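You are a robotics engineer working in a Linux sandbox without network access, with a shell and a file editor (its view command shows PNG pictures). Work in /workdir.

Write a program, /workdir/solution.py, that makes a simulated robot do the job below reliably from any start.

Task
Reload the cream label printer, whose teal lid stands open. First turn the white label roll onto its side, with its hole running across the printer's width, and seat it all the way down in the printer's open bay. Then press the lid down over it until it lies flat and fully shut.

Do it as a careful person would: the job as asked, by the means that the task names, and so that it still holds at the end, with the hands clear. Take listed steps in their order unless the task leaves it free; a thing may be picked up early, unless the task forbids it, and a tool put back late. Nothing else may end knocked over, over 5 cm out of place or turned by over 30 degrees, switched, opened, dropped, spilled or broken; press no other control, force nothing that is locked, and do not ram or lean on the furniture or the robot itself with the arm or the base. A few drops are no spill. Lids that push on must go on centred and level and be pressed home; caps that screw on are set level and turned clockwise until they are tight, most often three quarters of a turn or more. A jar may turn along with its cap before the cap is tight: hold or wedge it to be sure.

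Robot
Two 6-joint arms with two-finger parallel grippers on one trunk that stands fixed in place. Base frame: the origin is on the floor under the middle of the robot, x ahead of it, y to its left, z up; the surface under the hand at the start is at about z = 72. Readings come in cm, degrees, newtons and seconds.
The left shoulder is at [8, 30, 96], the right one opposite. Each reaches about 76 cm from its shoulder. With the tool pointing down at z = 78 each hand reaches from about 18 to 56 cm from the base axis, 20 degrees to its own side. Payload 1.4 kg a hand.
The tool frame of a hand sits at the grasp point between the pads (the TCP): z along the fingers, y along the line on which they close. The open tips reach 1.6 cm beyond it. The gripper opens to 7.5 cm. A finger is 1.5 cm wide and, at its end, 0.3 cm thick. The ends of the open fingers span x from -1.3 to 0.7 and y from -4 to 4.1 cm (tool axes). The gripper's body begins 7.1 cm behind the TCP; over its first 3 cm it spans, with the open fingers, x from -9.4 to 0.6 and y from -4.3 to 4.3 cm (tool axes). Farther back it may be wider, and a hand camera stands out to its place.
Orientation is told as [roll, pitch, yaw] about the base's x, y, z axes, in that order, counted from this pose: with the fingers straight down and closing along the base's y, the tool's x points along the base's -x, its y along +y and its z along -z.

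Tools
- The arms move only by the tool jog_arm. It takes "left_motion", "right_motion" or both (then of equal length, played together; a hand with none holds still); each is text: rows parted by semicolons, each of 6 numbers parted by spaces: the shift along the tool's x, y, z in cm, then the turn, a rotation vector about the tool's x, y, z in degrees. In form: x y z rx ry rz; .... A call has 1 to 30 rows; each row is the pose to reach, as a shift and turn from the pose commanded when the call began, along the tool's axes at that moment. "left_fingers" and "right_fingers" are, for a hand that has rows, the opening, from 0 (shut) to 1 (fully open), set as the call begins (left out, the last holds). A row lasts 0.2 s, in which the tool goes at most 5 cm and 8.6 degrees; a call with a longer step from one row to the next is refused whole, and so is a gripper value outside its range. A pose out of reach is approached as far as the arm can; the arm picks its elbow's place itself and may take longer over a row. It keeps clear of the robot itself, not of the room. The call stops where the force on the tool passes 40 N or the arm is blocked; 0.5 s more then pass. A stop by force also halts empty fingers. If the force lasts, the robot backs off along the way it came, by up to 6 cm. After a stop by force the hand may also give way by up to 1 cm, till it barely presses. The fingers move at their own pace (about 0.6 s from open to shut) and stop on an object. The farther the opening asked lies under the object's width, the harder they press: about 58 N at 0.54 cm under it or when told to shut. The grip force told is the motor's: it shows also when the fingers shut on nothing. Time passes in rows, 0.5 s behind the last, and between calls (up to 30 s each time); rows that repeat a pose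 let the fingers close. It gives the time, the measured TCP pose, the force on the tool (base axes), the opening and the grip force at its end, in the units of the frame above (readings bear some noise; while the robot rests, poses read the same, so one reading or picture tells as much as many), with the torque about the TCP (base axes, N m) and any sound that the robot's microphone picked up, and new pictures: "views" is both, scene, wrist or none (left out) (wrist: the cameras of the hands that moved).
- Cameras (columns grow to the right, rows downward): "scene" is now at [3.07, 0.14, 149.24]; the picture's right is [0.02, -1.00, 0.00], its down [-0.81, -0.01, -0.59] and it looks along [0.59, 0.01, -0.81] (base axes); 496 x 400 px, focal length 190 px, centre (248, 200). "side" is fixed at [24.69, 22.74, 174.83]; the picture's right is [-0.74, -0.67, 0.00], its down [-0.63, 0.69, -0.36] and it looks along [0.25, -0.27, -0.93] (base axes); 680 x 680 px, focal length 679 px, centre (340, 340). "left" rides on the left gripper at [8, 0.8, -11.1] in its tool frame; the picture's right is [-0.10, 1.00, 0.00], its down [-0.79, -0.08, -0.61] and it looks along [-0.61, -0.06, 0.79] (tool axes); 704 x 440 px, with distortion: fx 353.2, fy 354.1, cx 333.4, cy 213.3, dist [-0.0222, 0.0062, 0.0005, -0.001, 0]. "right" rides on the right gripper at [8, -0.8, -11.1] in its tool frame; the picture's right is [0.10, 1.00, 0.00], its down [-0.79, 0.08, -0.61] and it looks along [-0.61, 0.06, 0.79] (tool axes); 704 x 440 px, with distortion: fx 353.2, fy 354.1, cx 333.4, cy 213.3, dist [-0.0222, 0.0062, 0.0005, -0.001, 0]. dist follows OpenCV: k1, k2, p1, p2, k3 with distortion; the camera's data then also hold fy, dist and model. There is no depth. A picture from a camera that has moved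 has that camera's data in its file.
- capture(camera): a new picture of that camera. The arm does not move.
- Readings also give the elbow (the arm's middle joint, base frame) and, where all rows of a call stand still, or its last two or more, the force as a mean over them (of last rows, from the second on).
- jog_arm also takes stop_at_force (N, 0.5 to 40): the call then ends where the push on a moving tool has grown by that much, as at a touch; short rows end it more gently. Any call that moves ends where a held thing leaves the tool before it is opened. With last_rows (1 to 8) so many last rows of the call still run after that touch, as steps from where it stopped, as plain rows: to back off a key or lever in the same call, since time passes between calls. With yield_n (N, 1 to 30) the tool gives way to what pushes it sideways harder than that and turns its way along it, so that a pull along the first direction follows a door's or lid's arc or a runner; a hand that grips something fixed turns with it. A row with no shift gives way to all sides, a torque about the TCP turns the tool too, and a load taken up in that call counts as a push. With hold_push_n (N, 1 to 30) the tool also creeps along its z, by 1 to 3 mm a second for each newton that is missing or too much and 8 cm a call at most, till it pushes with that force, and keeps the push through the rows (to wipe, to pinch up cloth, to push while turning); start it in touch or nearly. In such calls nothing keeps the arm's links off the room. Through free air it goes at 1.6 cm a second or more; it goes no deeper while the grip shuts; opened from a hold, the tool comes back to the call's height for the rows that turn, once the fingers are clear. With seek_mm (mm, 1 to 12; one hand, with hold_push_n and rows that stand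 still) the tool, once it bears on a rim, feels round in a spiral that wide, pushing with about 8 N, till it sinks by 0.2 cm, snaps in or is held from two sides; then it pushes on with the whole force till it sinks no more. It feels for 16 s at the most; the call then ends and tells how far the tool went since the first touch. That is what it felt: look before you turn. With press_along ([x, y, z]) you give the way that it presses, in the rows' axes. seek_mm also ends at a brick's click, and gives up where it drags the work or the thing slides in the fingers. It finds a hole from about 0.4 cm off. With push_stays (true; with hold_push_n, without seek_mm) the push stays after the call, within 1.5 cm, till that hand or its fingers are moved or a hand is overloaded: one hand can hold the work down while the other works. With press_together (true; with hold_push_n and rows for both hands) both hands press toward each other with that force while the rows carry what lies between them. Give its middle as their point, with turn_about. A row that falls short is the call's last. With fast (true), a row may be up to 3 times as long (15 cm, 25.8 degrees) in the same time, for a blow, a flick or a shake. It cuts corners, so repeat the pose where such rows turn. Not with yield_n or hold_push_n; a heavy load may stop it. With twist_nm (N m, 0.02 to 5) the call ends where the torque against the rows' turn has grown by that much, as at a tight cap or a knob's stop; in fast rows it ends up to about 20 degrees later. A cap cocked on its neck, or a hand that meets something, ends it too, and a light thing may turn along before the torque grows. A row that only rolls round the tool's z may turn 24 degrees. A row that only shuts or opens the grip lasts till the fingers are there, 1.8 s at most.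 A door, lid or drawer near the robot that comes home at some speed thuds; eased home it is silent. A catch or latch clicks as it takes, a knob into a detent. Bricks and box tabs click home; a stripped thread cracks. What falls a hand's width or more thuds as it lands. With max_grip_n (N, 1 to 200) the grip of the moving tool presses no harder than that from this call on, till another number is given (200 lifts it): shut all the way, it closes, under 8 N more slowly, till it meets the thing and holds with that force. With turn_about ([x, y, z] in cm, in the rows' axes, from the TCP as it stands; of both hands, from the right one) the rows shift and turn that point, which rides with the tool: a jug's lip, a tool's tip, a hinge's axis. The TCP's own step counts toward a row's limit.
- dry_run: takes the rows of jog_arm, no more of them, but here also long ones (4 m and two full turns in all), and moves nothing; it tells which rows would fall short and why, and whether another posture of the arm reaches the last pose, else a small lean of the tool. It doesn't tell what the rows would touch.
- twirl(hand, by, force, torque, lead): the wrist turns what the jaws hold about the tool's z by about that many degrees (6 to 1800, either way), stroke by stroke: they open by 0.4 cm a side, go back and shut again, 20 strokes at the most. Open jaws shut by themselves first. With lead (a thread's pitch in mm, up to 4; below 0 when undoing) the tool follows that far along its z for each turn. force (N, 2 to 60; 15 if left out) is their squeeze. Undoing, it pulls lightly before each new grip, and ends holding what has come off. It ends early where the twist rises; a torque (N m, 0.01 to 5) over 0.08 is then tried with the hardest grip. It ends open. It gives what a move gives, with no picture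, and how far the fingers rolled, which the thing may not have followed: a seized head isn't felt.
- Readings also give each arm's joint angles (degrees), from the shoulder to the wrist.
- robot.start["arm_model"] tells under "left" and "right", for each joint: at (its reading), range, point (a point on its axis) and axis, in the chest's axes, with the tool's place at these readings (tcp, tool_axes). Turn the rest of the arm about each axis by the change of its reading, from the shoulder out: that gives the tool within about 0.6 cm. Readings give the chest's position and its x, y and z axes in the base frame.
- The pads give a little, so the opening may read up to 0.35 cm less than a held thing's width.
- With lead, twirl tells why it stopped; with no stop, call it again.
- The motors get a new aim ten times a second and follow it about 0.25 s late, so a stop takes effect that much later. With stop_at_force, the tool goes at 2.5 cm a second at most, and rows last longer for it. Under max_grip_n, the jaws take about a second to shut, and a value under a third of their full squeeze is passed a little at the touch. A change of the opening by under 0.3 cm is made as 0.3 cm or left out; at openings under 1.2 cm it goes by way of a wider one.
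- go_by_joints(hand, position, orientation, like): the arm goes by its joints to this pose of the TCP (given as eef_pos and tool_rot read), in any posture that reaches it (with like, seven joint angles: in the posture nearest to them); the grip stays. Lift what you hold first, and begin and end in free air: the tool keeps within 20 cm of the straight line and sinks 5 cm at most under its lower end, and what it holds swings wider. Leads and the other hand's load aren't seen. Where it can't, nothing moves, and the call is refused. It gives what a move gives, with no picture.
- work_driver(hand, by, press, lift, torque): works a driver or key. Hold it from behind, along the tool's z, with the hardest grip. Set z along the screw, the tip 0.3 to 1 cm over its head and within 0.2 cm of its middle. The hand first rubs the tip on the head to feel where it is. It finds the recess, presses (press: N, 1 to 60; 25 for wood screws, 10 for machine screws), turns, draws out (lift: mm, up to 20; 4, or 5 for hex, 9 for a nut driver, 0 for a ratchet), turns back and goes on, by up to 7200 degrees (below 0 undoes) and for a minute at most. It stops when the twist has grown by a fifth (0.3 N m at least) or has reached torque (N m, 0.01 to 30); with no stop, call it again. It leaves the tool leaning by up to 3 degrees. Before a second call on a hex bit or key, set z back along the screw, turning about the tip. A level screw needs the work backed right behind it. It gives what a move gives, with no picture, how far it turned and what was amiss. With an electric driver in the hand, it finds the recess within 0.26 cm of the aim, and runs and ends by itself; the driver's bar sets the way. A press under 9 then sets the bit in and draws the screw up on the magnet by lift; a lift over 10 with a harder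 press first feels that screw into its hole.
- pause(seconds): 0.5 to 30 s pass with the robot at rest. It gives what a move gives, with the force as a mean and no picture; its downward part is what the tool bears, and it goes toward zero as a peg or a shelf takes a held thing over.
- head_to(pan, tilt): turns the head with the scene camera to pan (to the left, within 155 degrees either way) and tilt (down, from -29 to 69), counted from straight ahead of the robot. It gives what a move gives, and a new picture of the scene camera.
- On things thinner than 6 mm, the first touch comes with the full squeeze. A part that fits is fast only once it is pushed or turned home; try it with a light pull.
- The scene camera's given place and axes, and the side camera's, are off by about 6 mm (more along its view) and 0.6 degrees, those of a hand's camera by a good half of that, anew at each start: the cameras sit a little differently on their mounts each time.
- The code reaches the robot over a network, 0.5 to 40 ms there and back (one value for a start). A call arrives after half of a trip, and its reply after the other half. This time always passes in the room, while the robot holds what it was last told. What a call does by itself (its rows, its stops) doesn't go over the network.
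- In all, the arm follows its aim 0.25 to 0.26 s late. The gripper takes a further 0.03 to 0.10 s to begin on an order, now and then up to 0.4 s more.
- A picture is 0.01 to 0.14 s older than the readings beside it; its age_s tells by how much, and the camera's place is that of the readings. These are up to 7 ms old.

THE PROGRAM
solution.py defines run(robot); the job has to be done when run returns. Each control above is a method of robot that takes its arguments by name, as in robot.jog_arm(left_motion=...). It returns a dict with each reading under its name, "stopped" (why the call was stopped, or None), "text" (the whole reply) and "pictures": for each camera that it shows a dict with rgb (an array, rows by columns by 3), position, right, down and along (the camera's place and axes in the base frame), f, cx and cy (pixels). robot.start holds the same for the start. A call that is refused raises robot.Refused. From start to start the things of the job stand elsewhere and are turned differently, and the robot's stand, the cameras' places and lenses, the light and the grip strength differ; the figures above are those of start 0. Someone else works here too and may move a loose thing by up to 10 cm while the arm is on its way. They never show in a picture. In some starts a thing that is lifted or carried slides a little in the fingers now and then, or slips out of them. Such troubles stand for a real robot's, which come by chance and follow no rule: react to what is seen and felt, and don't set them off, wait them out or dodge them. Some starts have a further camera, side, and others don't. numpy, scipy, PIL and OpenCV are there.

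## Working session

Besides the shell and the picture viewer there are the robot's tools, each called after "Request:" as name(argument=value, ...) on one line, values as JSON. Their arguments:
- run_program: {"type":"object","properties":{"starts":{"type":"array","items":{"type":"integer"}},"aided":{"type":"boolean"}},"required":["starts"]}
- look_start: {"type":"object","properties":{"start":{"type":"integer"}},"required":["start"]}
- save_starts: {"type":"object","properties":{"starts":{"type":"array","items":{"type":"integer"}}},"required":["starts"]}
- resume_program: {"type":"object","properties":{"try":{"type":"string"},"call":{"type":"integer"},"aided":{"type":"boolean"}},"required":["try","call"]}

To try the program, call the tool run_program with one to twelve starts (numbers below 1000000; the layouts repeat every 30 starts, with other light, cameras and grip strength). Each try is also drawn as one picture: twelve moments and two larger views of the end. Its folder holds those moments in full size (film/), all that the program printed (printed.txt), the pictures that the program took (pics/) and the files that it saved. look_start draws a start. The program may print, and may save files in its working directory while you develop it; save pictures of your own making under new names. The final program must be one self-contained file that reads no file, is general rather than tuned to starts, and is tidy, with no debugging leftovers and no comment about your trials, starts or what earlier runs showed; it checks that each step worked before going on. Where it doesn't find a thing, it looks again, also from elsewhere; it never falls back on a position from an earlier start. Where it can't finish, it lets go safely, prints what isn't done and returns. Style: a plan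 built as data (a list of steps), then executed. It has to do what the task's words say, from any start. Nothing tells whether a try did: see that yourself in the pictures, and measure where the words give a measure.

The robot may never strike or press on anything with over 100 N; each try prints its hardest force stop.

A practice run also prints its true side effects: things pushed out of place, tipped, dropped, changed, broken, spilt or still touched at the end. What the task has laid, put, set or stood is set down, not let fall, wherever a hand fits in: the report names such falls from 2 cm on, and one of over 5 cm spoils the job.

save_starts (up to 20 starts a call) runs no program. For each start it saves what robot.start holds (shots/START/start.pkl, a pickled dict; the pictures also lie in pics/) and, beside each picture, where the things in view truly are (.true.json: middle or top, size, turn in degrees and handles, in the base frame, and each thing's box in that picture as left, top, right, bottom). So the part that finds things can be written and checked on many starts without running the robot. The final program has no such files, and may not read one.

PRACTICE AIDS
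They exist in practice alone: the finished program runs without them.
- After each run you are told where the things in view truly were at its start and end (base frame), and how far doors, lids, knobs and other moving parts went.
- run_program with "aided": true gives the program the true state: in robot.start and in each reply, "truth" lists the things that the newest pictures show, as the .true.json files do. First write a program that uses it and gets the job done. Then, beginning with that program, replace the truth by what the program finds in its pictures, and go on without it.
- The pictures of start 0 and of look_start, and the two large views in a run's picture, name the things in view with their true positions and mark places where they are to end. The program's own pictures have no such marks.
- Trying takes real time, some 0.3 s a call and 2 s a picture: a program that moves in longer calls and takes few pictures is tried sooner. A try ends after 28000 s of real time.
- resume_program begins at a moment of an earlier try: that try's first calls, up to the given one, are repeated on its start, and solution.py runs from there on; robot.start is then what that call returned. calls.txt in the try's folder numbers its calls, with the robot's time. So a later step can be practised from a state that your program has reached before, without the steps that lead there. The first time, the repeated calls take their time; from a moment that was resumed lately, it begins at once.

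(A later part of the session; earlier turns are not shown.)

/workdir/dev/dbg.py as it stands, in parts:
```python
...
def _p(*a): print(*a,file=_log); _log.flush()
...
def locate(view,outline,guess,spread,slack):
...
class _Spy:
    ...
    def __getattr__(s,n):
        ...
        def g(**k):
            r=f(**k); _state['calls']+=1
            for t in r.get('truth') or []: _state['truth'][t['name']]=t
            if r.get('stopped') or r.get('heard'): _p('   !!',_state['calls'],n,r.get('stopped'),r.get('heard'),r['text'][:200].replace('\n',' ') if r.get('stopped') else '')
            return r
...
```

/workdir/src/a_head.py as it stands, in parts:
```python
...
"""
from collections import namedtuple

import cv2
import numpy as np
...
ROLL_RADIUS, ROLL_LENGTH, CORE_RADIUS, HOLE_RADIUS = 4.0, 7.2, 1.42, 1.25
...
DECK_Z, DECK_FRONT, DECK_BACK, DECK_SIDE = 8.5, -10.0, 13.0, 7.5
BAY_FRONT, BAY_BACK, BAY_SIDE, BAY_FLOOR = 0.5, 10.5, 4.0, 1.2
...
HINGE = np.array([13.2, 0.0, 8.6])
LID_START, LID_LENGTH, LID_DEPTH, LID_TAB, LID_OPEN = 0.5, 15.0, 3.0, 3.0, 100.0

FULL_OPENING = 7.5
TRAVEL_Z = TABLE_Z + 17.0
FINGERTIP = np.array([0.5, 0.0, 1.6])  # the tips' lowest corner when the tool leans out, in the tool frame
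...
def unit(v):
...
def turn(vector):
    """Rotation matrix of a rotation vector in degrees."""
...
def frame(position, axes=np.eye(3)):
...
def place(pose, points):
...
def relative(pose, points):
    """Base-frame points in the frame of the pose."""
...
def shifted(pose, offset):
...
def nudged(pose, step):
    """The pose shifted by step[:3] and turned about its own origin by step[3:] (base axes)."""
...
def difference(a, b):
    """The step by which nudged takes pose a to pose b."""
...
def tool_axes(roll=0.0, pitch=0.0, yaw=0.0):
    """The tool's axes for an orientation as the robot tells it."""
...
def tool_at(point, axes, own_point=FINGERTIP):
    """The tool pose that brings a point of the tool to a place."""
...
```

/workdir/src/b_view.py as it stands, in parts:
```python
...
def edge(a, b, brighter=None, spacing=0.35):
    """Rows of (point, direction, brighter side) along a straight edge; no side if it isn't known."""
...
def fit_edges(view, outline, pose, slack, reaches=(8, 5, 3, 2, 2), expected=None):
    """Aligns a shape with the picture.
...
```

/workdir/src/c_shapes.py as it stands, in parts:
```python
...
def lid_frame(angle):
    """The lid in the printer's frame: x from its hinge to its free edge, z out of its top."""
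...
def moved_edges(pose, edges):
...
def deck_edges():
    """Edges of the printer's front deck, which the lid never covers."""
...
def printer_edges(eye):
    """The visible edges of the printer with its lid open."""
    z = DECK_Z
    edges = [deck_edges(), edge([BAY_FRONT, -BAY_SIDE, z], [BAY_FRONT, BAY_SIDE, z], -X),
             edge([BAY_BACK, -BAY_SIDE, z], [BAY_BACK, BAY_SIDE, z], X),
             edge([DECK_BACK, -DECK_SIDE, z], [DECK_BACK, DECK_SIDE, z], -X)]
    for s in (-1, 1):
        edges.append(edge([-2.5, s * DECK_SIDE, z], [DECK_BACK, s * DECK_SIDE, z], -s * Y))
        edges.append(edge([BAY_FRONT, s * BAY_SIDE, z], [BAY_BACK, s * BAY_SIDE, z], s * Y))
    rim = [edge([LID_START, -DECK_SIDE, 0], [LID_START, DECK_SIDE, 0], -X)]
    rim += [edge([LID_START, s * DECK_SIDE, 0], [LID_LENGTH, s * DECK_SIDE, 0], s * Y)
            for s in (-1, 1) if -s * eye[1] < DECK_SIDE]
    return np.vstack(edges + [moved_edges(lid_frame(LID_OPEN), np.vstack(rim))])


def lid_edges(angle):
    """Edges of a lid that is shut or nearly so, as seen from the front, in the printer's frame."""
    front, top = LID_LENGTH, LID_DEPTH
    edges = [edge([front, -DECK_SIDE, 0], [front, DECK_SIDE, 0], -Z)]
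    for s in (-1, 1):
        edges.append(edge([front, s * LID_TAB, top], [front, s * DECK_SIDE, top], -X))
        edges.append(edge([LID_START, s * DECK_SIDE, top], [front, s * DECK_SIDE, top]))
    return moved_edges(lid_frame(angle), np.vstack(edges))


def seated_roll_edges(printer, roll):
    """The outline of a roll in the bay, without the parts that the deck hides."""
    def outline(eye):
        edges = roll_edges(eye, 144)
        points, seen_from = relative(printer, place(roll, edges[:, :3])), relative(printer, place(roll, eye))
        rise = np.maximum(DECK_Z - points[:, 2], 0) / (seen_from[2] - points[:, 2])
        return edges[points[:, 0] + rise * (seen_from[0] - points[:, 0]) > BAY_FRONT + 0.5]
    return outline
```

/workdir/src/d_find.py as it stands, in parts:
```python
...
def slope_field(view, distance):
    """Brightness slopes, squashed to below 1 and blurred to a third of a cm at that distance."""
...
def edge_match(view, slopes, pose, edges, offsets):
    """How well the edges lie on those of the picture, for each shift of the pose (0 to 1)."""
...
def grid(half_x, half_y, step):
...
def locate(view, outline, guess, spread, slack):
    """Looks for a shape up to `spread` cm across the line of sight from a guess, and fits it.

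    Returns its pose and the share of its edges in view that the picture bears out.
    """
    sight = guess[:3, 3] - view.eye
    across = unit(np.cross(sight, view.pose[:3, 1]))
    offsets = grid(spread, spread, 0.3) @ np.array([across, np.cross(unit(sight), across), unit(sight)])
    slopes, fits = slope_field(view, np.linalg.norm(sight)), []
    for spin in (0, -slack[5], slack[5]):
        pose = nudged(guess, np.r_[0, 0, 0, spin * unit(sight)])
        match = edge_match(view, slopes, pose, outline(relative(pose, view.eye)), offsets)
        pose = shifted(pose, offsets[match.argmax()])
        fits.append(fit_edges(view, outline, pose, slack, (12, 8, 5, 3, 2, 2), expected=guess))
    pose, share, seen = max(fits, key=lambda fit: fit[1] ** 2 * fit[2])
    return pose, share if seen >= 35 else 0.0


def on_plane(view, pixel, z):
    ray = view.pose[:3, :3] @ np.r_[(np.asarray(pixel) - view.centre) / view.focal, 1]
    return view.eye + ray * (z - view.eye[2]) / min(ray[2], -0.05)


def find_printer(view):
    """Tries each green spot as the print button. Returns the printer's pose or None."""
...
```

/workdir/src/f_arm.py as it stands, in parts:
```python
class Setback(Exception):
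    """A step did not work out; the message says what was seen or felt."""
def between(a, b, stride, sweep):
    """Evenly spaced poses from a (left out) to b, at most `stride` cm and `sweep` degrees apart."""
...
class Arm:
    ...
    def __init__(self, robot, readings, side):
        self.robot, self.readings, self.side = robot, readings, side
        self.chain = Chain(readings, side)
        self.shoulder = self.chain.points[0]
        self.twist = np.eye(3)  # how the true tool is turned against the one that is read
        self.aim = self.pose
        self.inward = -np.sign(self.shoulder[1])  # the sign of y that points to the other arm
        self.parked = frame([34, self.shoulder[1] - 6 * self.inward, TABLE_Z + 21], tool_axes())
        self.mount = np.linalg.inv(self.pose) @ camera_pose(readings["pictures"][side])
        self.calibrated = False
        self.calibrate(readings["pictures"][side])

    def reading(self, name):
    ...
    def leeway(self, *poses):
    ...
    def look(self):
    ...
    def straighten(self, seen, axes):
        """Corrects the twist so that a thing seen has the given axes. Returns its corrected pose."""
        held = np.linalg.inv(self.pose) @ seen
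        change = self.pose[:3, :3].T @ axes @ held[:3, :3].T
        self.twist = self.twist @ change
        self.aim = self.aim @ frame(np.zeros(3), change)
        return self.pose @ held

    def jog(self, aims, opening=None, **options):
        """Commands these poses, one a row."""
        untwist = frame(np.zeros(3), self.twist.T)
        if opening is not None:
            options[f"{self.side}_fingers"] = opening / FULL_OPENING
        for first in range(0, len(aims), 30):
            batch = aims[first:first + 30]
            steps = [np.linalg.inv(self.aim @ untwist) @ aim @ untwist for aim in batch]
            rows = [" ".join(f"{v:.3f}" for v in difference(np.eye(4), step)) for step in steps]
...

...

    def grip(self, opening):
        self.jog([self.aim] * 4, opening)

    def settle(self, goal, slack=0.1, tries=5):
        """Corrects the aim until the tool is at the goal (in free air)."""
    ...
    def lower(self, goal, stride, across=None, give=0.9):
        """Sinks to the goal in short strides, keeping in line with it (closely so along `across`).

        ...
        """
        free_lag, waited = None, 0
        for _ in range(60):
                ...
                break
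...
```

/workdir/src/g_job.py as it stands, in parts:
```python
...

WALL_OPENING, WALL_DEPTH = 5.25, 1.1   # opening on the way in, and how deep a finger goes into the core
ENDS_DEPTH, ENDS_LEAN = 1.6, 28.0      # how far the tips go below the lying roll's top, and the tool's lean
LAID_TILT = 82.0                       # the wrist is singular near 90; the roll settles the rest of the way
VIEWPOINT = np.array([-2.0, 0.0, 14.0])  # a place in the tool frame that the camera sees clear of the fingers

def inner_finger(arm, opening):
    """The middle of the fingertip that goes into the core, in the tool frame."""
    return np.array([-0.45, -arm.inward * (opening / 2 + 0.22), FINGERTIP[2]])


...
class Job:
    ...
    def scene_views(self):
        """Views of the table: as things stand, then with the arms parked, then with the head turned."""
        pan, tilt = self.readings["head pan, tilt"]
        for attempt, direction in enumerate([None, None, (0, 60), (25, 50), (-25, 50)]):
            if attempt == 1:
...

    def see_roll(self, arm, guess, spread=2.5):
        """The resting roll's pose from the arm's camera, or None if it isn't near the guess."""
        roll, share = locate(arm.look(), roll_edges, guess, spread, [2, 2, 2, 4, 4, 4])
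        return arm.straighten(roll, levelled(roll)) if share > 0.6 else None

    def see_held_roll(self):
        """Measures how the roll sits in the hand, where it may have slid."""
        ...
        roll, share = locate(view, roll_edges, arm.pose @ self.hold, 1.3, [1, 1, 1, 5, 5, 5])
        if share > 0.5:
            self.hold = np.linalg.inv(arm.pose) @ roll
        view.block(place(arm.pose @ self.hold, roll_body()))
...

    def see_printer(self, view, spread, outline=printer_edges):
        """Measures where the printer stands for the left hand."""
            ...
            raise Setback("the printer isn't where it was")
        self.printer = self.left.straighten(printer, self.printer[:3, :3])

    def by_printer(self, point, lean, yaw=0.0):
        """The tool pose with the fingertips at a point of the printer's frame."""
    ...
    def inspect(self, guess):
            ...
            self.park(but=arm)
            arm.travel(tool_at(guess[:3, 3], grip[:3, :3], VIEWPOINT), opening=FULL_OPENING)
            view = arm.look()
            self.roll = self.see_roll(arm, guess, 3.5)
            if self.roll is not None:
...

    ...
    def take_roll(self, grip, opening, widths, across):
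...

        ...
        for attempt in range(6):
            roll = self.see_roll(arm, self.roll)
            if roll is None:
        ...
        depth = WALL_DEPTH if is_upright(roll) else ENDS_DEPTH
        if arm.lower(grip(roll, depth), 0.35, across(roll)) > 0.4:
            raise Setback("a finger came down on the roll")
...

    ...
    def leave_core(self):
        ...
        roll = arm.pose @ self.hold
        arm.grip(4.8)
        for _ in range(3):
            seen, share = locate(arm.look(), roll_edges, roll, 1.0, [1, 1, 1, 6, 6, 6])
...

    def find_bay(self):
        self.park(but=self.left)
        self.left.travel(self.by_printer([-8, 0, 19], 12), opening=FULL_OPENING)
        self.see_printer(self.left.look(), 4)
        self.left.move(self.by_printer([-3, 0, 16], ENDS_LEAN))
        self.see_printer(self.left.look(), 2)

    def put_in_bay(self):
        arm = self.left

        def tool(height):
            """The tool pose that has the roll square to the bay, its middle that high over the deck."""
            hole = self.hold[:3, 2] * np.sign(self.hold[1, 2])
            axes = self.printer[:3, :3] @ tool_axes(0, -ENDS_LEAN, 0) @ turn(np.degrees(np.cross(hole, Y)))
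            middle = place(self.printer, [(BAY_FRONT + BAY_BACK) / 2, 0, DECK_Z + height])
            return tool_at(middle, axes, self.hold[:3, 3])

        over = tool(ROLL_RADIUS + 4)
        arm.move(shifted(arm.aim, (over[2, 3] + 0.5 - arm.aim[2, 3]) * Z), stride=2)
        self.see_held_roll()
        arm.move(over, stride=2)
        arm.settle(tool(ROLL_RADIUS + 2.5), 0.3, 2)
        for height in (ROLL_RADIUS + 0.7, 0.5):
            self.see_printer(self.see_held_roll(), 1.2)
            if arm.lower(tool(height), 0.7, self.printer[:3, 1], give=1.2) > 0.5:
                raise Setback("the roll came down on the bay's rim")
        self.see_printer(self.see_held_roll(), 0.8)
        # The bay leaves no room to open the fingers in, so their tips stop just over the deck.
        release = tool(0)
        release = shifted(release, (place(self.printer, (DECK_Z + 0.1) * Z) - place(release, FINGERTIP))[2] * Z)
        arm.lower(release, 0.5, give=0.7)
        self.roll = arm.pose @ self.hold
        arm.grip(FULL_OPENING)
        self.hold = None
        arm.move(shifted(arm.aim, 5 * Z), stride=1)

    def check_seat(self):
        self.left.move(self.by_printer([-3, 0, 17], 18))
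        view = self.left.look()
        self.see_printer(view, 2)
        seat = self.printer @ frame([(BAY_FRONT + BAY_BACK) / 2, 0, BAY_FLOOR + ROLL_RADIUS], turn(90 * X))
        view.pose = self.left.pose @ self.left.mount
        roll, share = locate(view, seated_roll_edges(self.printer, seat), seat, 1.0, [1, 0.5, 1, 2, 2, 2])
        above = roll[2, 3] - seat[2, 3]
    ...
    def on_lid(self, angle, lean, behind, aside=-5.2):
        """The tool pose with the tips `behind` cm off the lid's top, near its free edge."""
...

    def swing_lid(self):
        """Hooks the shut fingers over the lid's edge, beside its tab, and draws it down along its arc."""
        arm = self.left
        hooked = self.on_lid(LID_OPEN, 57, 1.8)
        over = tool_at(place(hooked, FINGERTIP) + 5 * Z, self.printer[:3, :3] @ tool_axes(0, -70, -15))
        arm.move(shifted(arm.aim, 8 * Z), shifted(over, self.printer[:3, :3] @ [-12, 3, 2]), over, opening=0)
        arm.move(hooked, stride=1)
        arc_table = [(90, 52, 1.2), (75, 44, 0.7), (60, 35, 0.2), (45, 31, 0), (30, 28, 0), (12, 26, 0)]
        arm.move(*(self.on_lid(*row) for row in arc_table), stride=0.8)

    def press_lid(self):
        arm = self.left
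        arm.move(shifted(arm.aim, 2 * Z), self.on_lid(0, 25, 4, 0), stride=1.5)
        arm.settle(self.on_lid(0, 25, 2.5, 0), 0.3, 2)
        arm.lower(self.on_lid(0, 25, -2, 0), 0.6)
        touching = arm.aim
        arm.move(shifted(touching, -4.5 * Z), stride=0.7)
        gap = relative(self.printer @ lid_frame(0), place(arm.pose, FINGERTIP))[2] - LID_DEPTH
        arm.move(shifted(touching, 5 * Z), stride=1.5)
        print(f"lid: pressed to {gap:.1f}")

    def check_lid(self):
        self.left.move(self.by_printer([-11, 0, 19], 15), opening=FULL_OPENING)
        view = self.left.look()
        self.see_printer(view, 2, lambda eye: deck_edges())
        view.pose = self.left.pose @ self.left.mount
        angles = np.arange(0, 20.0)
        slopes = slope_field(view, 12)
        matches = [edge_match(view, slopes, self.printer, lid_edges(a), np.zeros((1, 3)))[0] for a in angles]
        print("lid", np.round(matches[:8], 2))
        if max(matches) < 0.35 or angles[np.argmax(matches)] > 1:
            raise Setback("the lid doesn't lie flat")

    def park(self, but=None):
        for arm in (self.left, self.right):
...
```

View /workdir/dev/m.png

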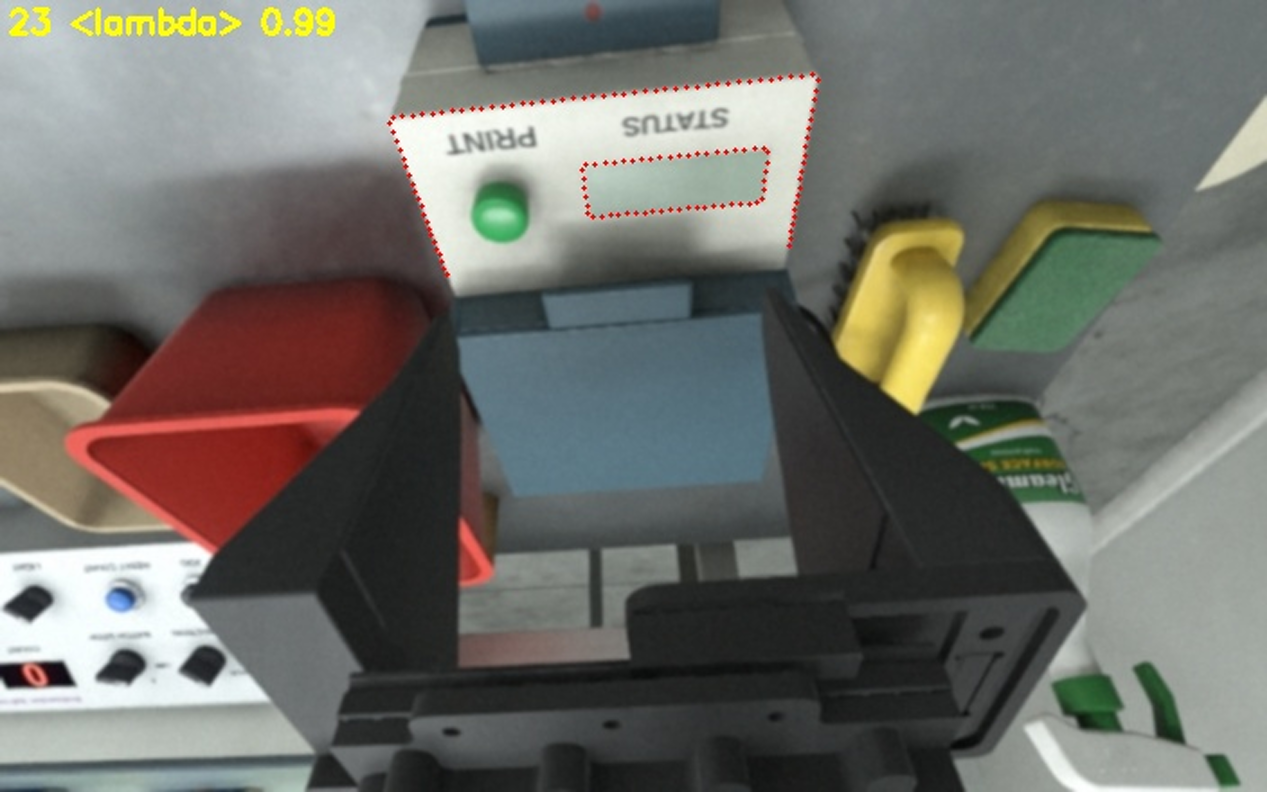

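```bash
cd /workdir; python3 - <<'E'
p='src/d_find.py'; t=open(p).read()
a=t.index('    sight = guess[:3, 3] - view.eye'); b=t.index('def on_plane(')
t=t[:a]+'''    sight = guess[:3, 3] - view.eye
    across = unit(np.cross(view.pose[:3, 1], sight))
    offsets = grid(spread, spread, 0.3) @ np.array([across, np.cross(unit(sight), across), unit(sight)])
    slopes, starts = slope_field(view, np.linalg.norm(sight)), [guess]
    for spin, nod, _ in grid(1, 1, 1) * 0.7 * slack[5]:
        pose = nudged(guess, np.r_[0, 0, 0, spin * unit(sight) + nod * across])
        match = edge_match(view, slopes, pose, outline(relative(pose, view.eye)), offsets)
        starts.append(shifted(pose, offsets[match.argmax()]))
    fits = [fit_edges(view, outline, pose, slack, (12, 8, 5, 3, 2, 2), expected=guess) for pose in starts]

    def merit(fit):
        surprise = np.sum((difference(guess, fit[0]) / slack) ** 2)
        return fit[1] ** 2 * np.sqrt(fit[2]) / (1 + 0.02 * surprise)

    pose, share, seen = max(fits, key=merit)
    return pose, share if seen >= 35 else 0.0


'''+t[b:]
open(p,'w').write(t)

p='src/c_shapes.py'; t=open(p).read()
t=t.replace('''            for s in (-1, 1) if -s * eye[1] < DECK_SIDE]
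''','''            for s in (-1, 1) if -s * eye[1] < DECK_SIDE]
    rim += [edge([LID_LENGTH + 0.8, s * TAB_SIDE, TAB_Z], [TAB_END, s * TAB_SIDE, TAB_Z], s * Y, 0.15)
            for s in (-1, 1)]
''')
a=t.index('def lid_edges('); b=t.index('def seated_roll_edges')
t=t[:a]+'''def shut_printer_edges(angle):
    """The outline of the printer from the front, with its lid shut or ajar by a small angle."""
    front, top = LID_LENGTH, LID_DEPTH
    lid = [edge([front, -DECK_SIDE, top], [front, DECK_SIDE, top], -X, 0.2)]
    for s in (-1, 1):
        lid.append(edge([front, s * (TAB_SIDE + 1), 0], [front, s * DECK_SIDE, 0], -Z, 0.1))
        lid.append(edge([LID_START, s * DECK_SIDE, top], [front, s * DECK_SIDE, top]))
    edges = np.vstack([deck_edges(), moved_edges(lid_frame(angle), np.vstack(lid))])
    return lambda eye: edges


'''+t[b:]
open(p,'w').write(t)
p='src/a_head.py'; t=open(p).read()
t=t.replace("LID_START, LID_LENGTH, LID_DEPTH, LID_TAB, LID_OPEN = 0.5, 15.0, 3.0, 3.0, 100.0","LID_START, LID_LENGTH, LID_DEPTH, LID_OPEN = 0.5, 15.0, 3.0, 100.0\nTAB_END, TAB_SIDE, TAB_Z = 17.0, 3.0, 2.1")
open(p,'w').write(t)

p='src/f_arm.py'; t=open(p).read()
t=t.replace('''        self.aim = self.pose
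        self.inward''','''        self.aim, self.aim_is_exact = self.pose, False
        self.inward''')
t=t.replace('''        change = self.pose[:3, :3].T @ axes @ held[:3, :3].T
        self.twist = self.twist @ change
        self.aim = self.aim @ frame(np.zeros(3), change)
        return self.pose @ held
''','''        change = self.pose[:3, :3].T @ axes @ held[:3, :3].T
        if Rotation.from_matrix(self.twist @ change).magnitude() < np.radians(15):
            self.twist = self.twist @ change
            self.aim = self.aim @ frame(np.zeros(3), change)
        return frame(place(self.pose, held[:3, 3]), axes)
''')
a=t.index('    def jog('); b=t.index('    def grip(')
t=t[:a]+'''    def jog(self, aims, opening=None):
        """Commands these poses, one a row. Returns whether all were within reach."""
        untwist = frame(np.zeros(3), self.twist.T)
        options = {} if opening is None else {f"{self.side}_fingers": opening / FULL_OPENING}
        for first in range(0, len(aims), 30):
            batch = aims[first:first + 30]
            steps = [np.linalg.inv(self.aim @ untwist) @ aim @ untwist for aim in batch]
            rows = [" ".join(f"{v:.3f}" for v in difference(np.eye(4), step)) for step in steps]
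            reply = self.robot.jog_arm(**{f"{self.side}_motion": ";".join(rows)}, **options)
            self.readings.update(reply)
            self.aim = batch[-1]
            if reply["stopped"] or "out of reach" in reply["text"]:
                self.aim, self.aim_is_exact = self.pose, False
                if reply["stopped"]:
                    raise Setback(f"the {self.side} arm was stopped ({reply['stopped']})")
                return False
        return True

    def move(self, *poses, stride=3.0, opening=None):
        """Goes through the poses on straight lines, without making up for the arm's softness."""
        aims = [aim for a, b in zip((self.aim, *poses), poses) for aim in between(a, b, stride, 6)]
        if self.jog(aims + aims[-1:], opening):
            return
        if len(poses) > 1:
            nearest = np.argmin([np.linalg.norm(difference(self.pose, aim) * [3, 3, 3, 1, 1, 1]) for aim in poses[:-1]])
            self.move(*poses[nearest + 1:], stride=stride)
        elif np.linalg.norm(poses[0][:3, 3] - self.pose[:3, 3]) > 3:
            raise Setback(f"the {self.side} arm doesn't reach far enough")

    def travel(self, goal, opening=None):
        """Takes the empty hand to a pose, keeping it well over the things on the table."""
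        if self.aim[2, 3] < TRAVEL_Z - 2:
            self.move(shifted(self.aim, (TRAVEL_Z - self.aim[2, 3]) * Z))
        if not self.aim_is_exact:
            here = self.pose
            with suppress(self.robot.Refused):
                self.readings.update(self.robot.go_by_joints(
                    hand=self.side, position=self.reading("eef_pos"), orientation=self.reading("tool_rot"),
                    like=self.reading("joint angles")))
                self.aim, self.aim_is_exact = here, True
        self.move(shifted(goal, max(TRAVEL_Z - goal[2, 3], 0) * Z), goal, opening=opening)

'''+t[b:]
a=t.index('        free_lag, waited = None, 0')
t=t[:a]+'''        free_lag, waited = self.pose[2, 3] - self.aim[2, 3] + 1.5, 0
        for _ in range(80):
            error = difference(self.pose, goal)
            if error[2] > -0.1 or self.pose[2, 3] - self.aim[2, 3] > free_lag + give:
                break
            step = 0.7 * error
            astray = across is not None and abs(error[:3] @ across) > 0.07 and waited < 4
            waited = waited + 1 if astray else 0
            step[2] = 0 if astray else max(error[2], -stride)
            height = self.pose[2, 3]
            self.move(nudged(self.aim, step), stride=1.0)
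            if not astray and height - self.pose[2, 3] > -0.6 * step[2]:
                free_lag = self.pose[2, 3] - self.aim[2, 3]
        return self.pose[2, 3] - goal[2, 3]
'''
open(p,'w').write(t)
p='src/a_head.py'; t=open(p).read()
t=t.replace("from collections import namedtuple\n","from collections import namedtuple\nfrom contextlib import suppress\n")
open(p,'w').write(t)

p='src/g_job.py'; t=open(p).read()
t=t.replace("WALL_OPENING, WALL_DEPTH = 5.25, 1.1 ","WALL_OPENING, WALL_DEPTH = 4.8, 1.1  ")
t=t.replace("np.array([-0.45, -arm.inward","np.array([-0.3, -arm.inward")
t=t.replace("        pan, tilt = self.readings[\"head pan, tilt\"]\n","")
t=t.replace('''    def see_roll(self, arm, guess, spread=2.5):
        """The resting roll's pose from the arm's camera, or None if it isn't near the guess."""
        roll, share = locate(arm.look(), roll_edges''','''    def see_roll(self, arm, view, guess, spread):
        """The resting roll's pose in a view of the arm's camera, or None if it isn't near the guess."""
        roll, share = locate(view, roll_edges''')
t=t.replace("self.see_roll(arm, guess, 3.5)","self.see_roll(arm, view, guess, 3.5)").replace("self.see_roll(arm, self.roll)","self.see_roll(arm, arm.look(), self.roll, 2.5)")
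t=t.replace('''        if share > 0.5:
            self.hold''','''        if share > 0.72:
            self.hold''')
t=t.replace('''        self.printer = self.left.straighten(printer, self.printer[:3, :3])
''','''        self.printer = self.left.straighten(printer, self.printer[:3, :3])
        view.pose = self.left.pose @ self.left.mount
''').replace("        view.pose = self.left.pose @ self.left.mount\n        roll, share","        roll, share")
t=t.replace("0.35, across(roll)) > 0.4:","0.35, across(roll)) > 0.5:")
t=t.replace("        arm.grip(4.8)\n","        arm.grip(WALL_OPENING)\n")
a=t.index('    def find_bay(self):'); b=t.index('    def check_seat(self):')
t=t[:a]+'''    def find_bay(self):
        self.park(but=self.left)
        self.left.travel(self.by_printer([-10, 0, 18], 14), FULL_OPENING)
        self.see_printer(self.left.look(), 4)
        self.left.move(self.by_printer([-3, 0, 16], ENDS_LEAN))
        self.see_printer(self.left.look(), 2)

    def over_bay(self, height, lean):
        """The tool pose that holds the roll square to the bay, with its middle that high over the deck."""
        hole = self.hold[:3, 2] * np.sign(self.hold[1, 2])
        axes = self.printer[:3, :3] @ tool_axes(0, -lean, 0) @ turn(np.degrees(np.cross(hole, Y)))
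        middle = place(self.printer, [(BAY_FRONT + BAY_BACK) / 2, 0, DECK_Z + height])
        return tool_at(middle, axes, self.hold[:3, 3])

    def put_in_bay(self):
        arm, carrying = self.left, ROLL_RADIUS + 3.5
        lean = next((a for a in range(26, 38, 2) if arm.leeway(self.over_bay(carrying + 1, a)) > 14), 38)
        arm.move(shifted(arm.aim, (self.over_bay(carrying + 0.7, lean)[2, 3] - arm.aim[2, 3]) * Z), stride=2)
        self.see_held_roll()
        arm.move(self.over_bay(carrying, lean), stride=2)
        for _ in range(3):
            arm.settle(self.over_bay(ROLL_RADIUS + 2, lean), 0.3, 2)
            for _ in range(2):
                self.see_printer(self.see_held_roll(), 1.2)
                arm.lower(self.over_bay(ROLL_RADIUS + 0.7, lean), 0.7, self.printer[:3, 1])
            arm.lower(self.over_bay(ROLL_RADIUS - 0.7, lean), 0.5, self.printer[:3, 1])
            if arm.lower(self.over_bay(0.5, lean), 0.8, give=1.2) < 0.5:
                break
            arm.move(self.over_bay(carrying, lean), stride=1)
        else:
            raise Setback("the roll comes down on the bay's rim")
        self.see_printer(self.see_held_roll(), 0.8)
        # The bay leaves no room to open the fingers in, so their tips stop just over the deck.
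        release = self.over_bay(0, lean)
        release = shifted(release, (self.printer[2, 3] + DECK_Z + 0.1 - place(release, FINGERTIP)[2]) * Z)
        arm.lower(release, 0.5, give=0.7)
        arm.grip(FULL_OPENING)
        self.roll = self.hold = None
        arm.move(shifted(arm.aim, 5 * Z), stride=1)

'''+t[b:]
a=t.index('    def swing_lid(self):'); b=t.index('    def park(self')
t=t[:a]+'''    def swing_lid(self):
        """Hooks the shut fingers over the lid's edge, beside its tab, and draws it down along its arc."""
        arm = self.left
        hooked = self.on_lid(LID_OPEN, 57, 1.8)
        over = tool_at(place(hooked, FINGERTIP) + 5 * Z, self.printer[:3, :3] @ tool_axes(0, -70, -15))
        arm.travel(self.by_printer([-3, 5, 24], 35, -15), 0)
        arm.move(shifted(over, self.printer[:3, :3] @ [-12, 3, 2]), over)
        arm.move(nudged(over, 0.5 * difference(over, hooked) * [1, 1, 0.8, 2, 2, 2]), stride=1)
        arm.lower(shifted(hooked, -1.2 * Z), 0.6, give=0.5)
        felt = arm.aim[:3, 3] - hooked[:3, 3]
        arm.move(*(shifted(self.on_lid(*row), felt * row[0] / LID_OPEN) for row in LID_ARC), stride=0.8)

    def press_lid(self):
        arm = self.left
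        arm.move(shifted(arm.aim, 2 * Z), self.on_lid(0, 25, 4, 0), stride=1.5)
        arm.settle(self.on_lid(0, 25, 2.5, 0), 0.3, 2)
        if arm.lower(self.on_lid(0, 25, -1.5, 0), 0.6) < 0.2:
            raise Setback("the fingers didn't meet the lid")
        touching = arm.aim
        arm.move(shifted(touching, -LID_PRESS * Z), stride=0.7)
        arm.move(shifted(touching, 5 * Z), stride=1.5)

    def check_lid(self):
        self.left.move(self.by_printer([-9, 0, 15.5], 20), opening=FULL_OPENING)
        view = self.left.look()
        shut, ajar = (locate(view, shut_printer_edges(angle), self.printer, 1.5, [2, 2, 2, 3, 3, 3])[1]
                      for angle in (0, 2.5))
        print(f"lid: shut {shut:.2f} ajar {ajar:.2f}")
        if shut < max(ajar, 0.65):
            raise Setback("the lid doesn't lie flat")

'''+t[b:]
t=t.replace('''VIEWPOINT = ''','''LID_PRESS = 4.5                        # how far the aim goes past the touch; the arm gives about 4 N a cm
# The lid's angle, the tool's lean, and how far the tips are behind the lid's top as it is drawn down.
LID_ARC = [(90, 52, 1.2), (75, 44, 0.7), (60, 35, 0.2), (45, 31, 0), (30, 28, 0), (12, 26, 0)]
VIEWPOINT = ''')
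t=t.replace("arm.travel(tool_at(guess[:3, 3], grip[:3, :3], VIEWPOINT), opening=FULL_OPENING)","arm.travel(tool_at(guess[:3, 3], grip[:3, :3], VIEWPOINT), FULL_OPENING)")
open(p,'w').write(t)
p='dev/dbg.py'; t=open(p).read()
t=t.replace("if r.get('stopped') or r.get('heard'):","for key in r:\n                if 'out of reach' in key: _p('   !! SHORT',_state['calls'],r[key])\n            if r.get('stopped') or r.get('heard'):")
open(p,'w').write(t)
E
python3 dev/build.py dbg.py
```

```text
1129 lines
```

Request:
run_program(starts=[3,4,7,10], aided=true)

```text
start 3: the program ran to its end; ended at 139 s after 119 calls; force stops 0; side effects: none; picture: runs/013_start3/film.png
truly, at the start (base frame, cm): label roll middle [42.9, -13.8, 75.6], turned 156.0 degrees; roll bay top [56.5, 7.0, 73.2], turned -90.0 degrees; printer lid middle [67.5, 7.0, 87.9], turned to 100.0 degrees (shut 0.0, open 100.0); sponge middle [59.0, 33.0, 73.6]; scrubbing brush middle [60.7, 23.0, 76.2], turned 0.0 degrees; print button middle [44.8, 2.8, 81.4], slid to -0.0 (shut 0.0, open 0.3); pulp punnet middle [65.0, -32.0, 75.2], turned -92.0 degrees; label printer middle [51.0, 7.0, 76.2], turned -90.0 degrees; label printer cord middle [64.2, 20.6, 76.9]; lot card middle [40.0, -55.0, 72.0], turned -90.0 degrees; stamp drawer middle [41.8, -37.0, 59.3], slid to 0.0 (shut 0.0, open 38.0); red cull tub middle [64.5, -13.0, 78.0], turned -90.0 degrees; sweet potato middle [65.0, -52.6, 74.3], turned 2.0 degrees; label drawer middle [41.8, 9.5, 59.3], slid to 0.0 (shut 0.0, open 38.0); spray bottle middle [75.0, 34.0, 85.5], turned -90.0 degrees; spray bottle trigger middle [75.0, 37.7, 94.5], turned to -0.0 degrees (shut 0.0, open 20.0)
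truly, at the end (base frame, cm): label roll middle [56.7, 6.8, 77.2], turned 180.0 degrees; roll bay top [56.5, 7.0, 73.2], turned -90.0 degrees; printer lid middle [56.5, 7.0, 82.6], turned to -0.0 degrees (shut 0.0, open 100.0); lot card middle [40.0, -55.0, 72.0], turned -90.0 degrees; sponge middle [59.0, 33.0, 73.6]; scrubbing brush middle [60.7, 23.0, 76.2], turned 0.0 degrees; stamp drawer middle [41.8, -37.0, 59.3], slid to 0.0 (shut 0.0, open 38.0); pulp punnet middle [65.0, -32.0, 75.2], turned -92.0 degrees; print button middle [44.8, 2.8, 81.4], slid to -0.0 (shut 0.0, open 0.3); sweet potato middle [65.0, -46.1, 74.2], turned 6.0 degrees; label printer cord middle [64.2, 20.6, 76.9]; label printer middle [51.0, 7.0, 76.2], turned -90.0 degrees; sweet potato middle [65.0, -52.6, 74.3], turned 2.0 degrees; spray bottle trigger middle [75.0, 37.7, 94.5], turned to -0.0 degrees (shut 0.0, open 20.0); red cull tub middle [64.5, -13.0, 78.0], turned -90.0 degrees; sweet potato middle [65.0, -58.9, 74.3], turned -2.0 degrees
truly, parts that move: printer lid turns from 0 (shut) to 100 (open) degrees: 100 at the start, -0 to 100 on the way, -0 at the end; print button slides from 0 (shut) to 3 (open) mm: -0 at the start, -0 to -0 on the way, -0 at the end; stamp drawer slides from 0 (shut) to 380 (open) mm: 0 at the start, 0 to 0 on the way, 0 at the end; label drawer slides from 0 (shut) to 380 (open) mm: 0 at the start, 0 to 0 on the way, 0 at the end; spray bottle trigger turns from 0 (shut) to 20 (open) degrees: -0 at the start, -0 to -0 on the way, -0 at the end; start button slides from 0 (shut) to 3 (open) mm: -0 at the start, -0 to -0 on the way, -0 at the end
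seat: share 1.00, 0.2 cm over the floor
lid: shut 0.85 ajar 0.54
The roll is seated and the lid is shut.

start 4: the program ran to its end; ended at 161 s after 140 calls; force stops 0; side effects: none; picture: runs/013_start4/film.png
truly, at the start (base frame, cm): label roll middle [25.1, 0.7, 75.6], turned -33.0 degrees; roll bay top [51.5, 12.0, 73.2], turned -90.0 degrees; printer lid middle [62.5, 12.0, 87.9], turned to 100.0 degrees (shut 0.0, open 100.0); scrubbing brush middle [55.7, 28.0, 76.2], turned 0.0 degrees; sponge middle [54.0, 38.0, 73.6]; label printer middle [46.0, 12.0, 76.2], turned -90.0 degrees; label printer cord middle [59.2, 25.6, 76.9]; print button middle [39.8, 7.8, 81.4], slid to -0.0 (shut 0.0, open 0.3); pulp punnet middle [60.0, -27.0, 75.2], turned -92.0 degrees; lot card middle [35.0, -50.0, 72.0], turned -90.0 degrees; stamp drawer middle [36.8, -32.0, 59.3], slid to 0.0 (shut 0.0, open 38.0); sweet potato middle [60.0, -47.6, 74.3], turned 2.0 degrees; red cull tub middle [59.5, -8.0, 78.0], turned -90.0 degrees; spray bottle middle [70.0, 39.0, 85.5], turned -90.0 degrees; label drawer middle [36.8, 14.5, 59.3], slid to 0.0 (shut 0.0, open 38.0); label printer plug middle [70.0, 26.0, 74.1], turned -90.0 degrees
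truly, at the end (base frame, cm): label roll middle [51.5, 12.1, 77.2], turned 180.0 degrees; roll bay top [51.5, 12.0, 73.2], turned -90.0 degrees; printer lid middle [51.5, 12.0, 82.6], turned to -0.0 degrees (shut 0.0, open 100.0); lot card middle [35.0, -50.0, 72.0], turned -90.0 degrees; sponge middle [54.0, 38.0, 73.6]; scrubbing brush middle [55.7, 28.0, 76.2], turned 0.0 degrees; print button middle [39.8, 7.8, 81.4], slid to -0.0 (shut 0.0, open 0.3); label printer cord middle [59.2, 25.6, 76.9]; label printer middle [46.0, 12.0, 76.2], turned -90.0 degrees; sweet potato middle [60.0, -41.1, 74.2], turned 6.0 degrees; sweet potato middle [60.0, -47.6, 74.3], turned 2.0 degrees; pulp punnet middle [60.0, -27.0, 75.2], turned -92.0 degrees; stamp drawer middle [36.8, -32.0, 59.3], slid to 0.0 (shut 0.0, open 38.0); sweet potato middle [60.0, -53.9, 74.3], turned -2.0 degrees; spray bottle trigger middle [70.0, 42.7, 94.5], turned to -0.0 degrees (shut 0.0, open 20.0); spray bottle middle [70.0, 39.0, 85.5], turned -90.0 degrees
truly, parts that move: printer lid turns from 0 (shut) to 100 (open) degrees: 100 at the start, -0 to 100 on the way, -0 at the end; print button slides from 0 (shut) to 3 (open) mm: -0 at the start, -0 to -0 on the way, -0 at the end; stamp drawer slides from 0 (shut) to 380 (open) mm: 0 at the start, 0 to 0 on the way, 0 at the end; label drawer slides from 0 (shut) to 380 (open) mm: 0 at the start, 0 to 0 on the way, 0 at the end; spray bottle trigger turns from 0 (shut) to 20 (open) degrees: -0 at the start, -0 to -0 on the way, -0 at the end
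Could not take the roll by its wall: a finger came down on the roll.
seat: share 1.00, 0.2 cm over the floor
lid: shut 0.84 ajar 0.50
The roll is seated and the lid is shut.

start 7: the program ran to its end; ended at 301 s after 323 calls; force stops 0; side effects: none; picture: runs/013_start7/film.png
truly, at the start (base frame, cm): label roll middle [32.5, -19.3, 75.6], turned 63.0 degrees; roll bay top [46.5, 12.0, 73.2], turned -90.0 degrees; printer lid middle [57.5, 12.0, 87.9], turned to 100.0 degrees (shut 0.0, open 100.0); scrubbing brush middle [50.7, 28.0, 76.2], turned 0.0 degrees; label printer cord middle [54.2, 25.6, 76.9]; sponge middle [49.0, 38.0, 73.6]; pulp punnet middle [55.0, -27.0, 75.2], turned -92.0 degrees; label printer middle [41.0, 12.0, 76.2], turned -90.0 degrees; sweet potato middle [55.0, -41.1, 74.2], turned 6.0 degrees; print button middle [34.8, 7.8, 81.4], slid to -0.0 (shut 0.0, open 0.3); sweet potato middle [55.0, -47.6, 74.3], turned 2.0 degrees; lot card middle [30.0, -50.0, 72.0], turned -90.0 degrees; spray bottle middle [65.0, 39.0, 85.5], turned -90.0 degrees; label printer plug middle [65.0, 26.0, 74.1], turned -90.0 degrees; red cull tub middle [54.5, -8.0, 78.0], turned -90.0 degrees; stamp drawer middle [31.8, -32.0, 59.3], slid to 0.0 (shut 0.0, open 38.0)
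truly, at the end (base frame, cm): label roll middle [46.6, 12.1, 77.2], turned 0.0 degrees; roll bay top [46.5, 12.0, 73.2], turned -90.0 degrees; printer lid middle [46.5, 12.0, 82.6], turned to -0.0 degrees (shut 0.0, open 100.0); sponge middle [49.0, 38.0, 73.6]; scrubbing brush middle [50.7, 28.0, 76.2], turned 0.0 degrees; lot card middle [30.0, -50.0, 72.0], turned -90.0 degrees; label printer cord middle [54.2, 25.6, 76.9]; sweet potato middle [55.0, -41.1, 74.2], turned 6.0 degrees; pulp punnet middle [55.0, -27.0, 75.2], turned -92.0 degrees; sweet potato middle [55.0, -47.6, 74.3], turned 2.0 degrees; label printer middle [41.0, 12.0, 76.2], turned -90.0 degrees; print button middle [34.8, 7.8, 81.4], slid to -0.0 (shut 0.0, open 0.3); spray bottle trigger middle [65.0, 42.7, 94.5], turned to -0.0 degrees (shut 0.0, open 20.0); spray bottle middle [65.0, 39.0, 85.5], turned -90.0 degrees; sweet potato middle [55.0, -53.9, 74.3], turned -2.0 degrees; stamp drawer middle [31.8, -32.0, 59.3], slid to 0.0 (shut 0.0, open 38.0)
truly, parts that move: printer lid turns from 0 (shut) to 100 (open) degrees: 100 at the start, -0 to 100 on the way, -0 at the end; print button slides from 0 (shut) to 3 (open) mm: -0 at the start, -0 to -0 on the way, -0 at the end; stamp drawer slides from 0 (shut) to 380 (open) mm: 0 at the start, 0 to 0 on the way, 0 at the end; label drawer slides from 0 (shut) to 380 (open) mm: 0 at the start, 0 to 0 on the way, 0 at the end; spray bottle trigger turns from 0 (shut) to 20 (open) degrees: -0 at the start, -0 to -0 on the way, -0 at the end; count reset button slides from 0 (shut) to 3 (open) mm: -0 at the start, -0 to -0 on the way, -0 at the end; jog button slides from 0 (shut) to 3 (open) mm: -0 at the start, -0 to -0 on the way,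 -0 at the end; inspection light switch turns from 0 (shut) to 90 (open) degrees: 0 at the start, 0 to 0 on the way, 0 at the end
seat: share 1.00, 0.2 cm over the floor
lid: shut 0.69 ajar 0.61
The roll is seated and the lid is shut.

start 10: the program ran to its end; ended at 145 s after 126 calls; force stops 0; side effects: none; picture: runs/013_start10/film.png
truly, at the start (base frame, cm): label roll middle [39.7, -27.4, 75.6], turned 63.0 degrees; roll bay top [51.5, 7.0, 73.2], turned -90.0 degrees; printer lid middle [62.5, 7.0, 87.9], turned to 100.0 degrees (shut 0.0, open 100.0); sponge middle [54.0, 33.0, 73.6]; scrubbing brush middle [55.7, 23.0, 76.2], turned 0.0 degrees; label printer cord middle [59.2, 20.6, 76.9]; pulp punnet middle [60.0, -32.0, 75.2], turned -92.0 degrees; label printer middle [46.0, 7.0, 76.2], turned -90.0 degrees; print button middle [39.8, 2.8, 81.4], slid to -0.0 (shut 0.0, open 0.3); red cull tub middle [59.5, -13.0, 78.0], turned -90.0 degrees; stamp drawer middle [36.8, -37.0, 59.3], slid to 0.0 (shut 0.0, open 38.0); lot card middle [35.0, -55.0, 72.0], turned -90.0 degrees; spray bottle middle [70.0, 34.0, 85.5], turned -90.0 degrees; spray bottle trigger middle [70.0, 37.7, 94.5], turned to -0.0 degrees (shut 0.0, open 20.0); sweet potato middle [60.0, -52.6, 74.3], turned 2.0 degrees; label printer plug middle [70.0, 21.0, 74.1], turned -90.0 degrees
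truly, at the end (base frame, cm): label roll middle [51.3, 7.0, 77.2], turned 0.0 degrees; roll bay top [51.5, 7.0, 73.2], turned -90.0 degrees; printer lid middle [51.5, 7.0, 82.6], turned to -0.0 degrees (shut 0.0, open 100.0); sponge middle [54.0, 33.0, 73.6]; lot card middle [35.0, -55.0, 72.0], turned -90.0 degrees; scrubbing brush middle [55.7, 23.0, 76.2], turned 0.0 degrees; pulp punnet middle [60.0, -32.0, 75.2], turned -92.0 degrees; sweet potato middle [60.0, -46.1, 74.2], turned 6.0 degrees; label printer cord middle [59.2, 20.6, 76.9]; stamp drawer middle [36.8, -37.0, 59.3], slid to 0.0 (shut 0.0, open 38.0); print button middle [39.8, 2.8, 81.4], slid to -0.0 (shut 0.0, open 0.3); sweet potato middle [60.0, -52.6, 74.3], turned 2.0 degrees; label printer middle [46.0, 7.0, 76.2], turned -90.0 degrees; spray bottle trigger middle [70.0, 37.7, 94.5], turned to -0.0 degrees (shut 0.0, open 20.0); red cull tub middle [59.5, -13.0, 78.0], turned -90.0 degrees; spray bottle middle [70.0, 34.0, 85.5], turned -90.0 degrees
truly, parts that move: printer lid turns from 0 (shut) to 100 (open) degrees: 100 at the start, -0 to 100 on the way, -0 at the end; print button slides from 0 (shut) to 3 (open) mm: -0 at the start, -0 to -0 on the way, -0 at the end; stamp drawer slides from 0 (shut) to 380 (open) mm: 0 at the start, 0 to 0 on the way, 0 at the end; spray bottle trigger turns from 0 (shut) to 20 (open) degrees: -0 at the start, -0 to -0 on the way, -0 at the end; label drawer slides from 0 (shut) to 380 (open) mm: 0 at the start, 0 to 0 on the way, 0 at the end
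seat: share 1.00, 0.3 cm over the floor
lid: shut 0.82 ajar 0.55
The roll is seated and the lid is shut.
```

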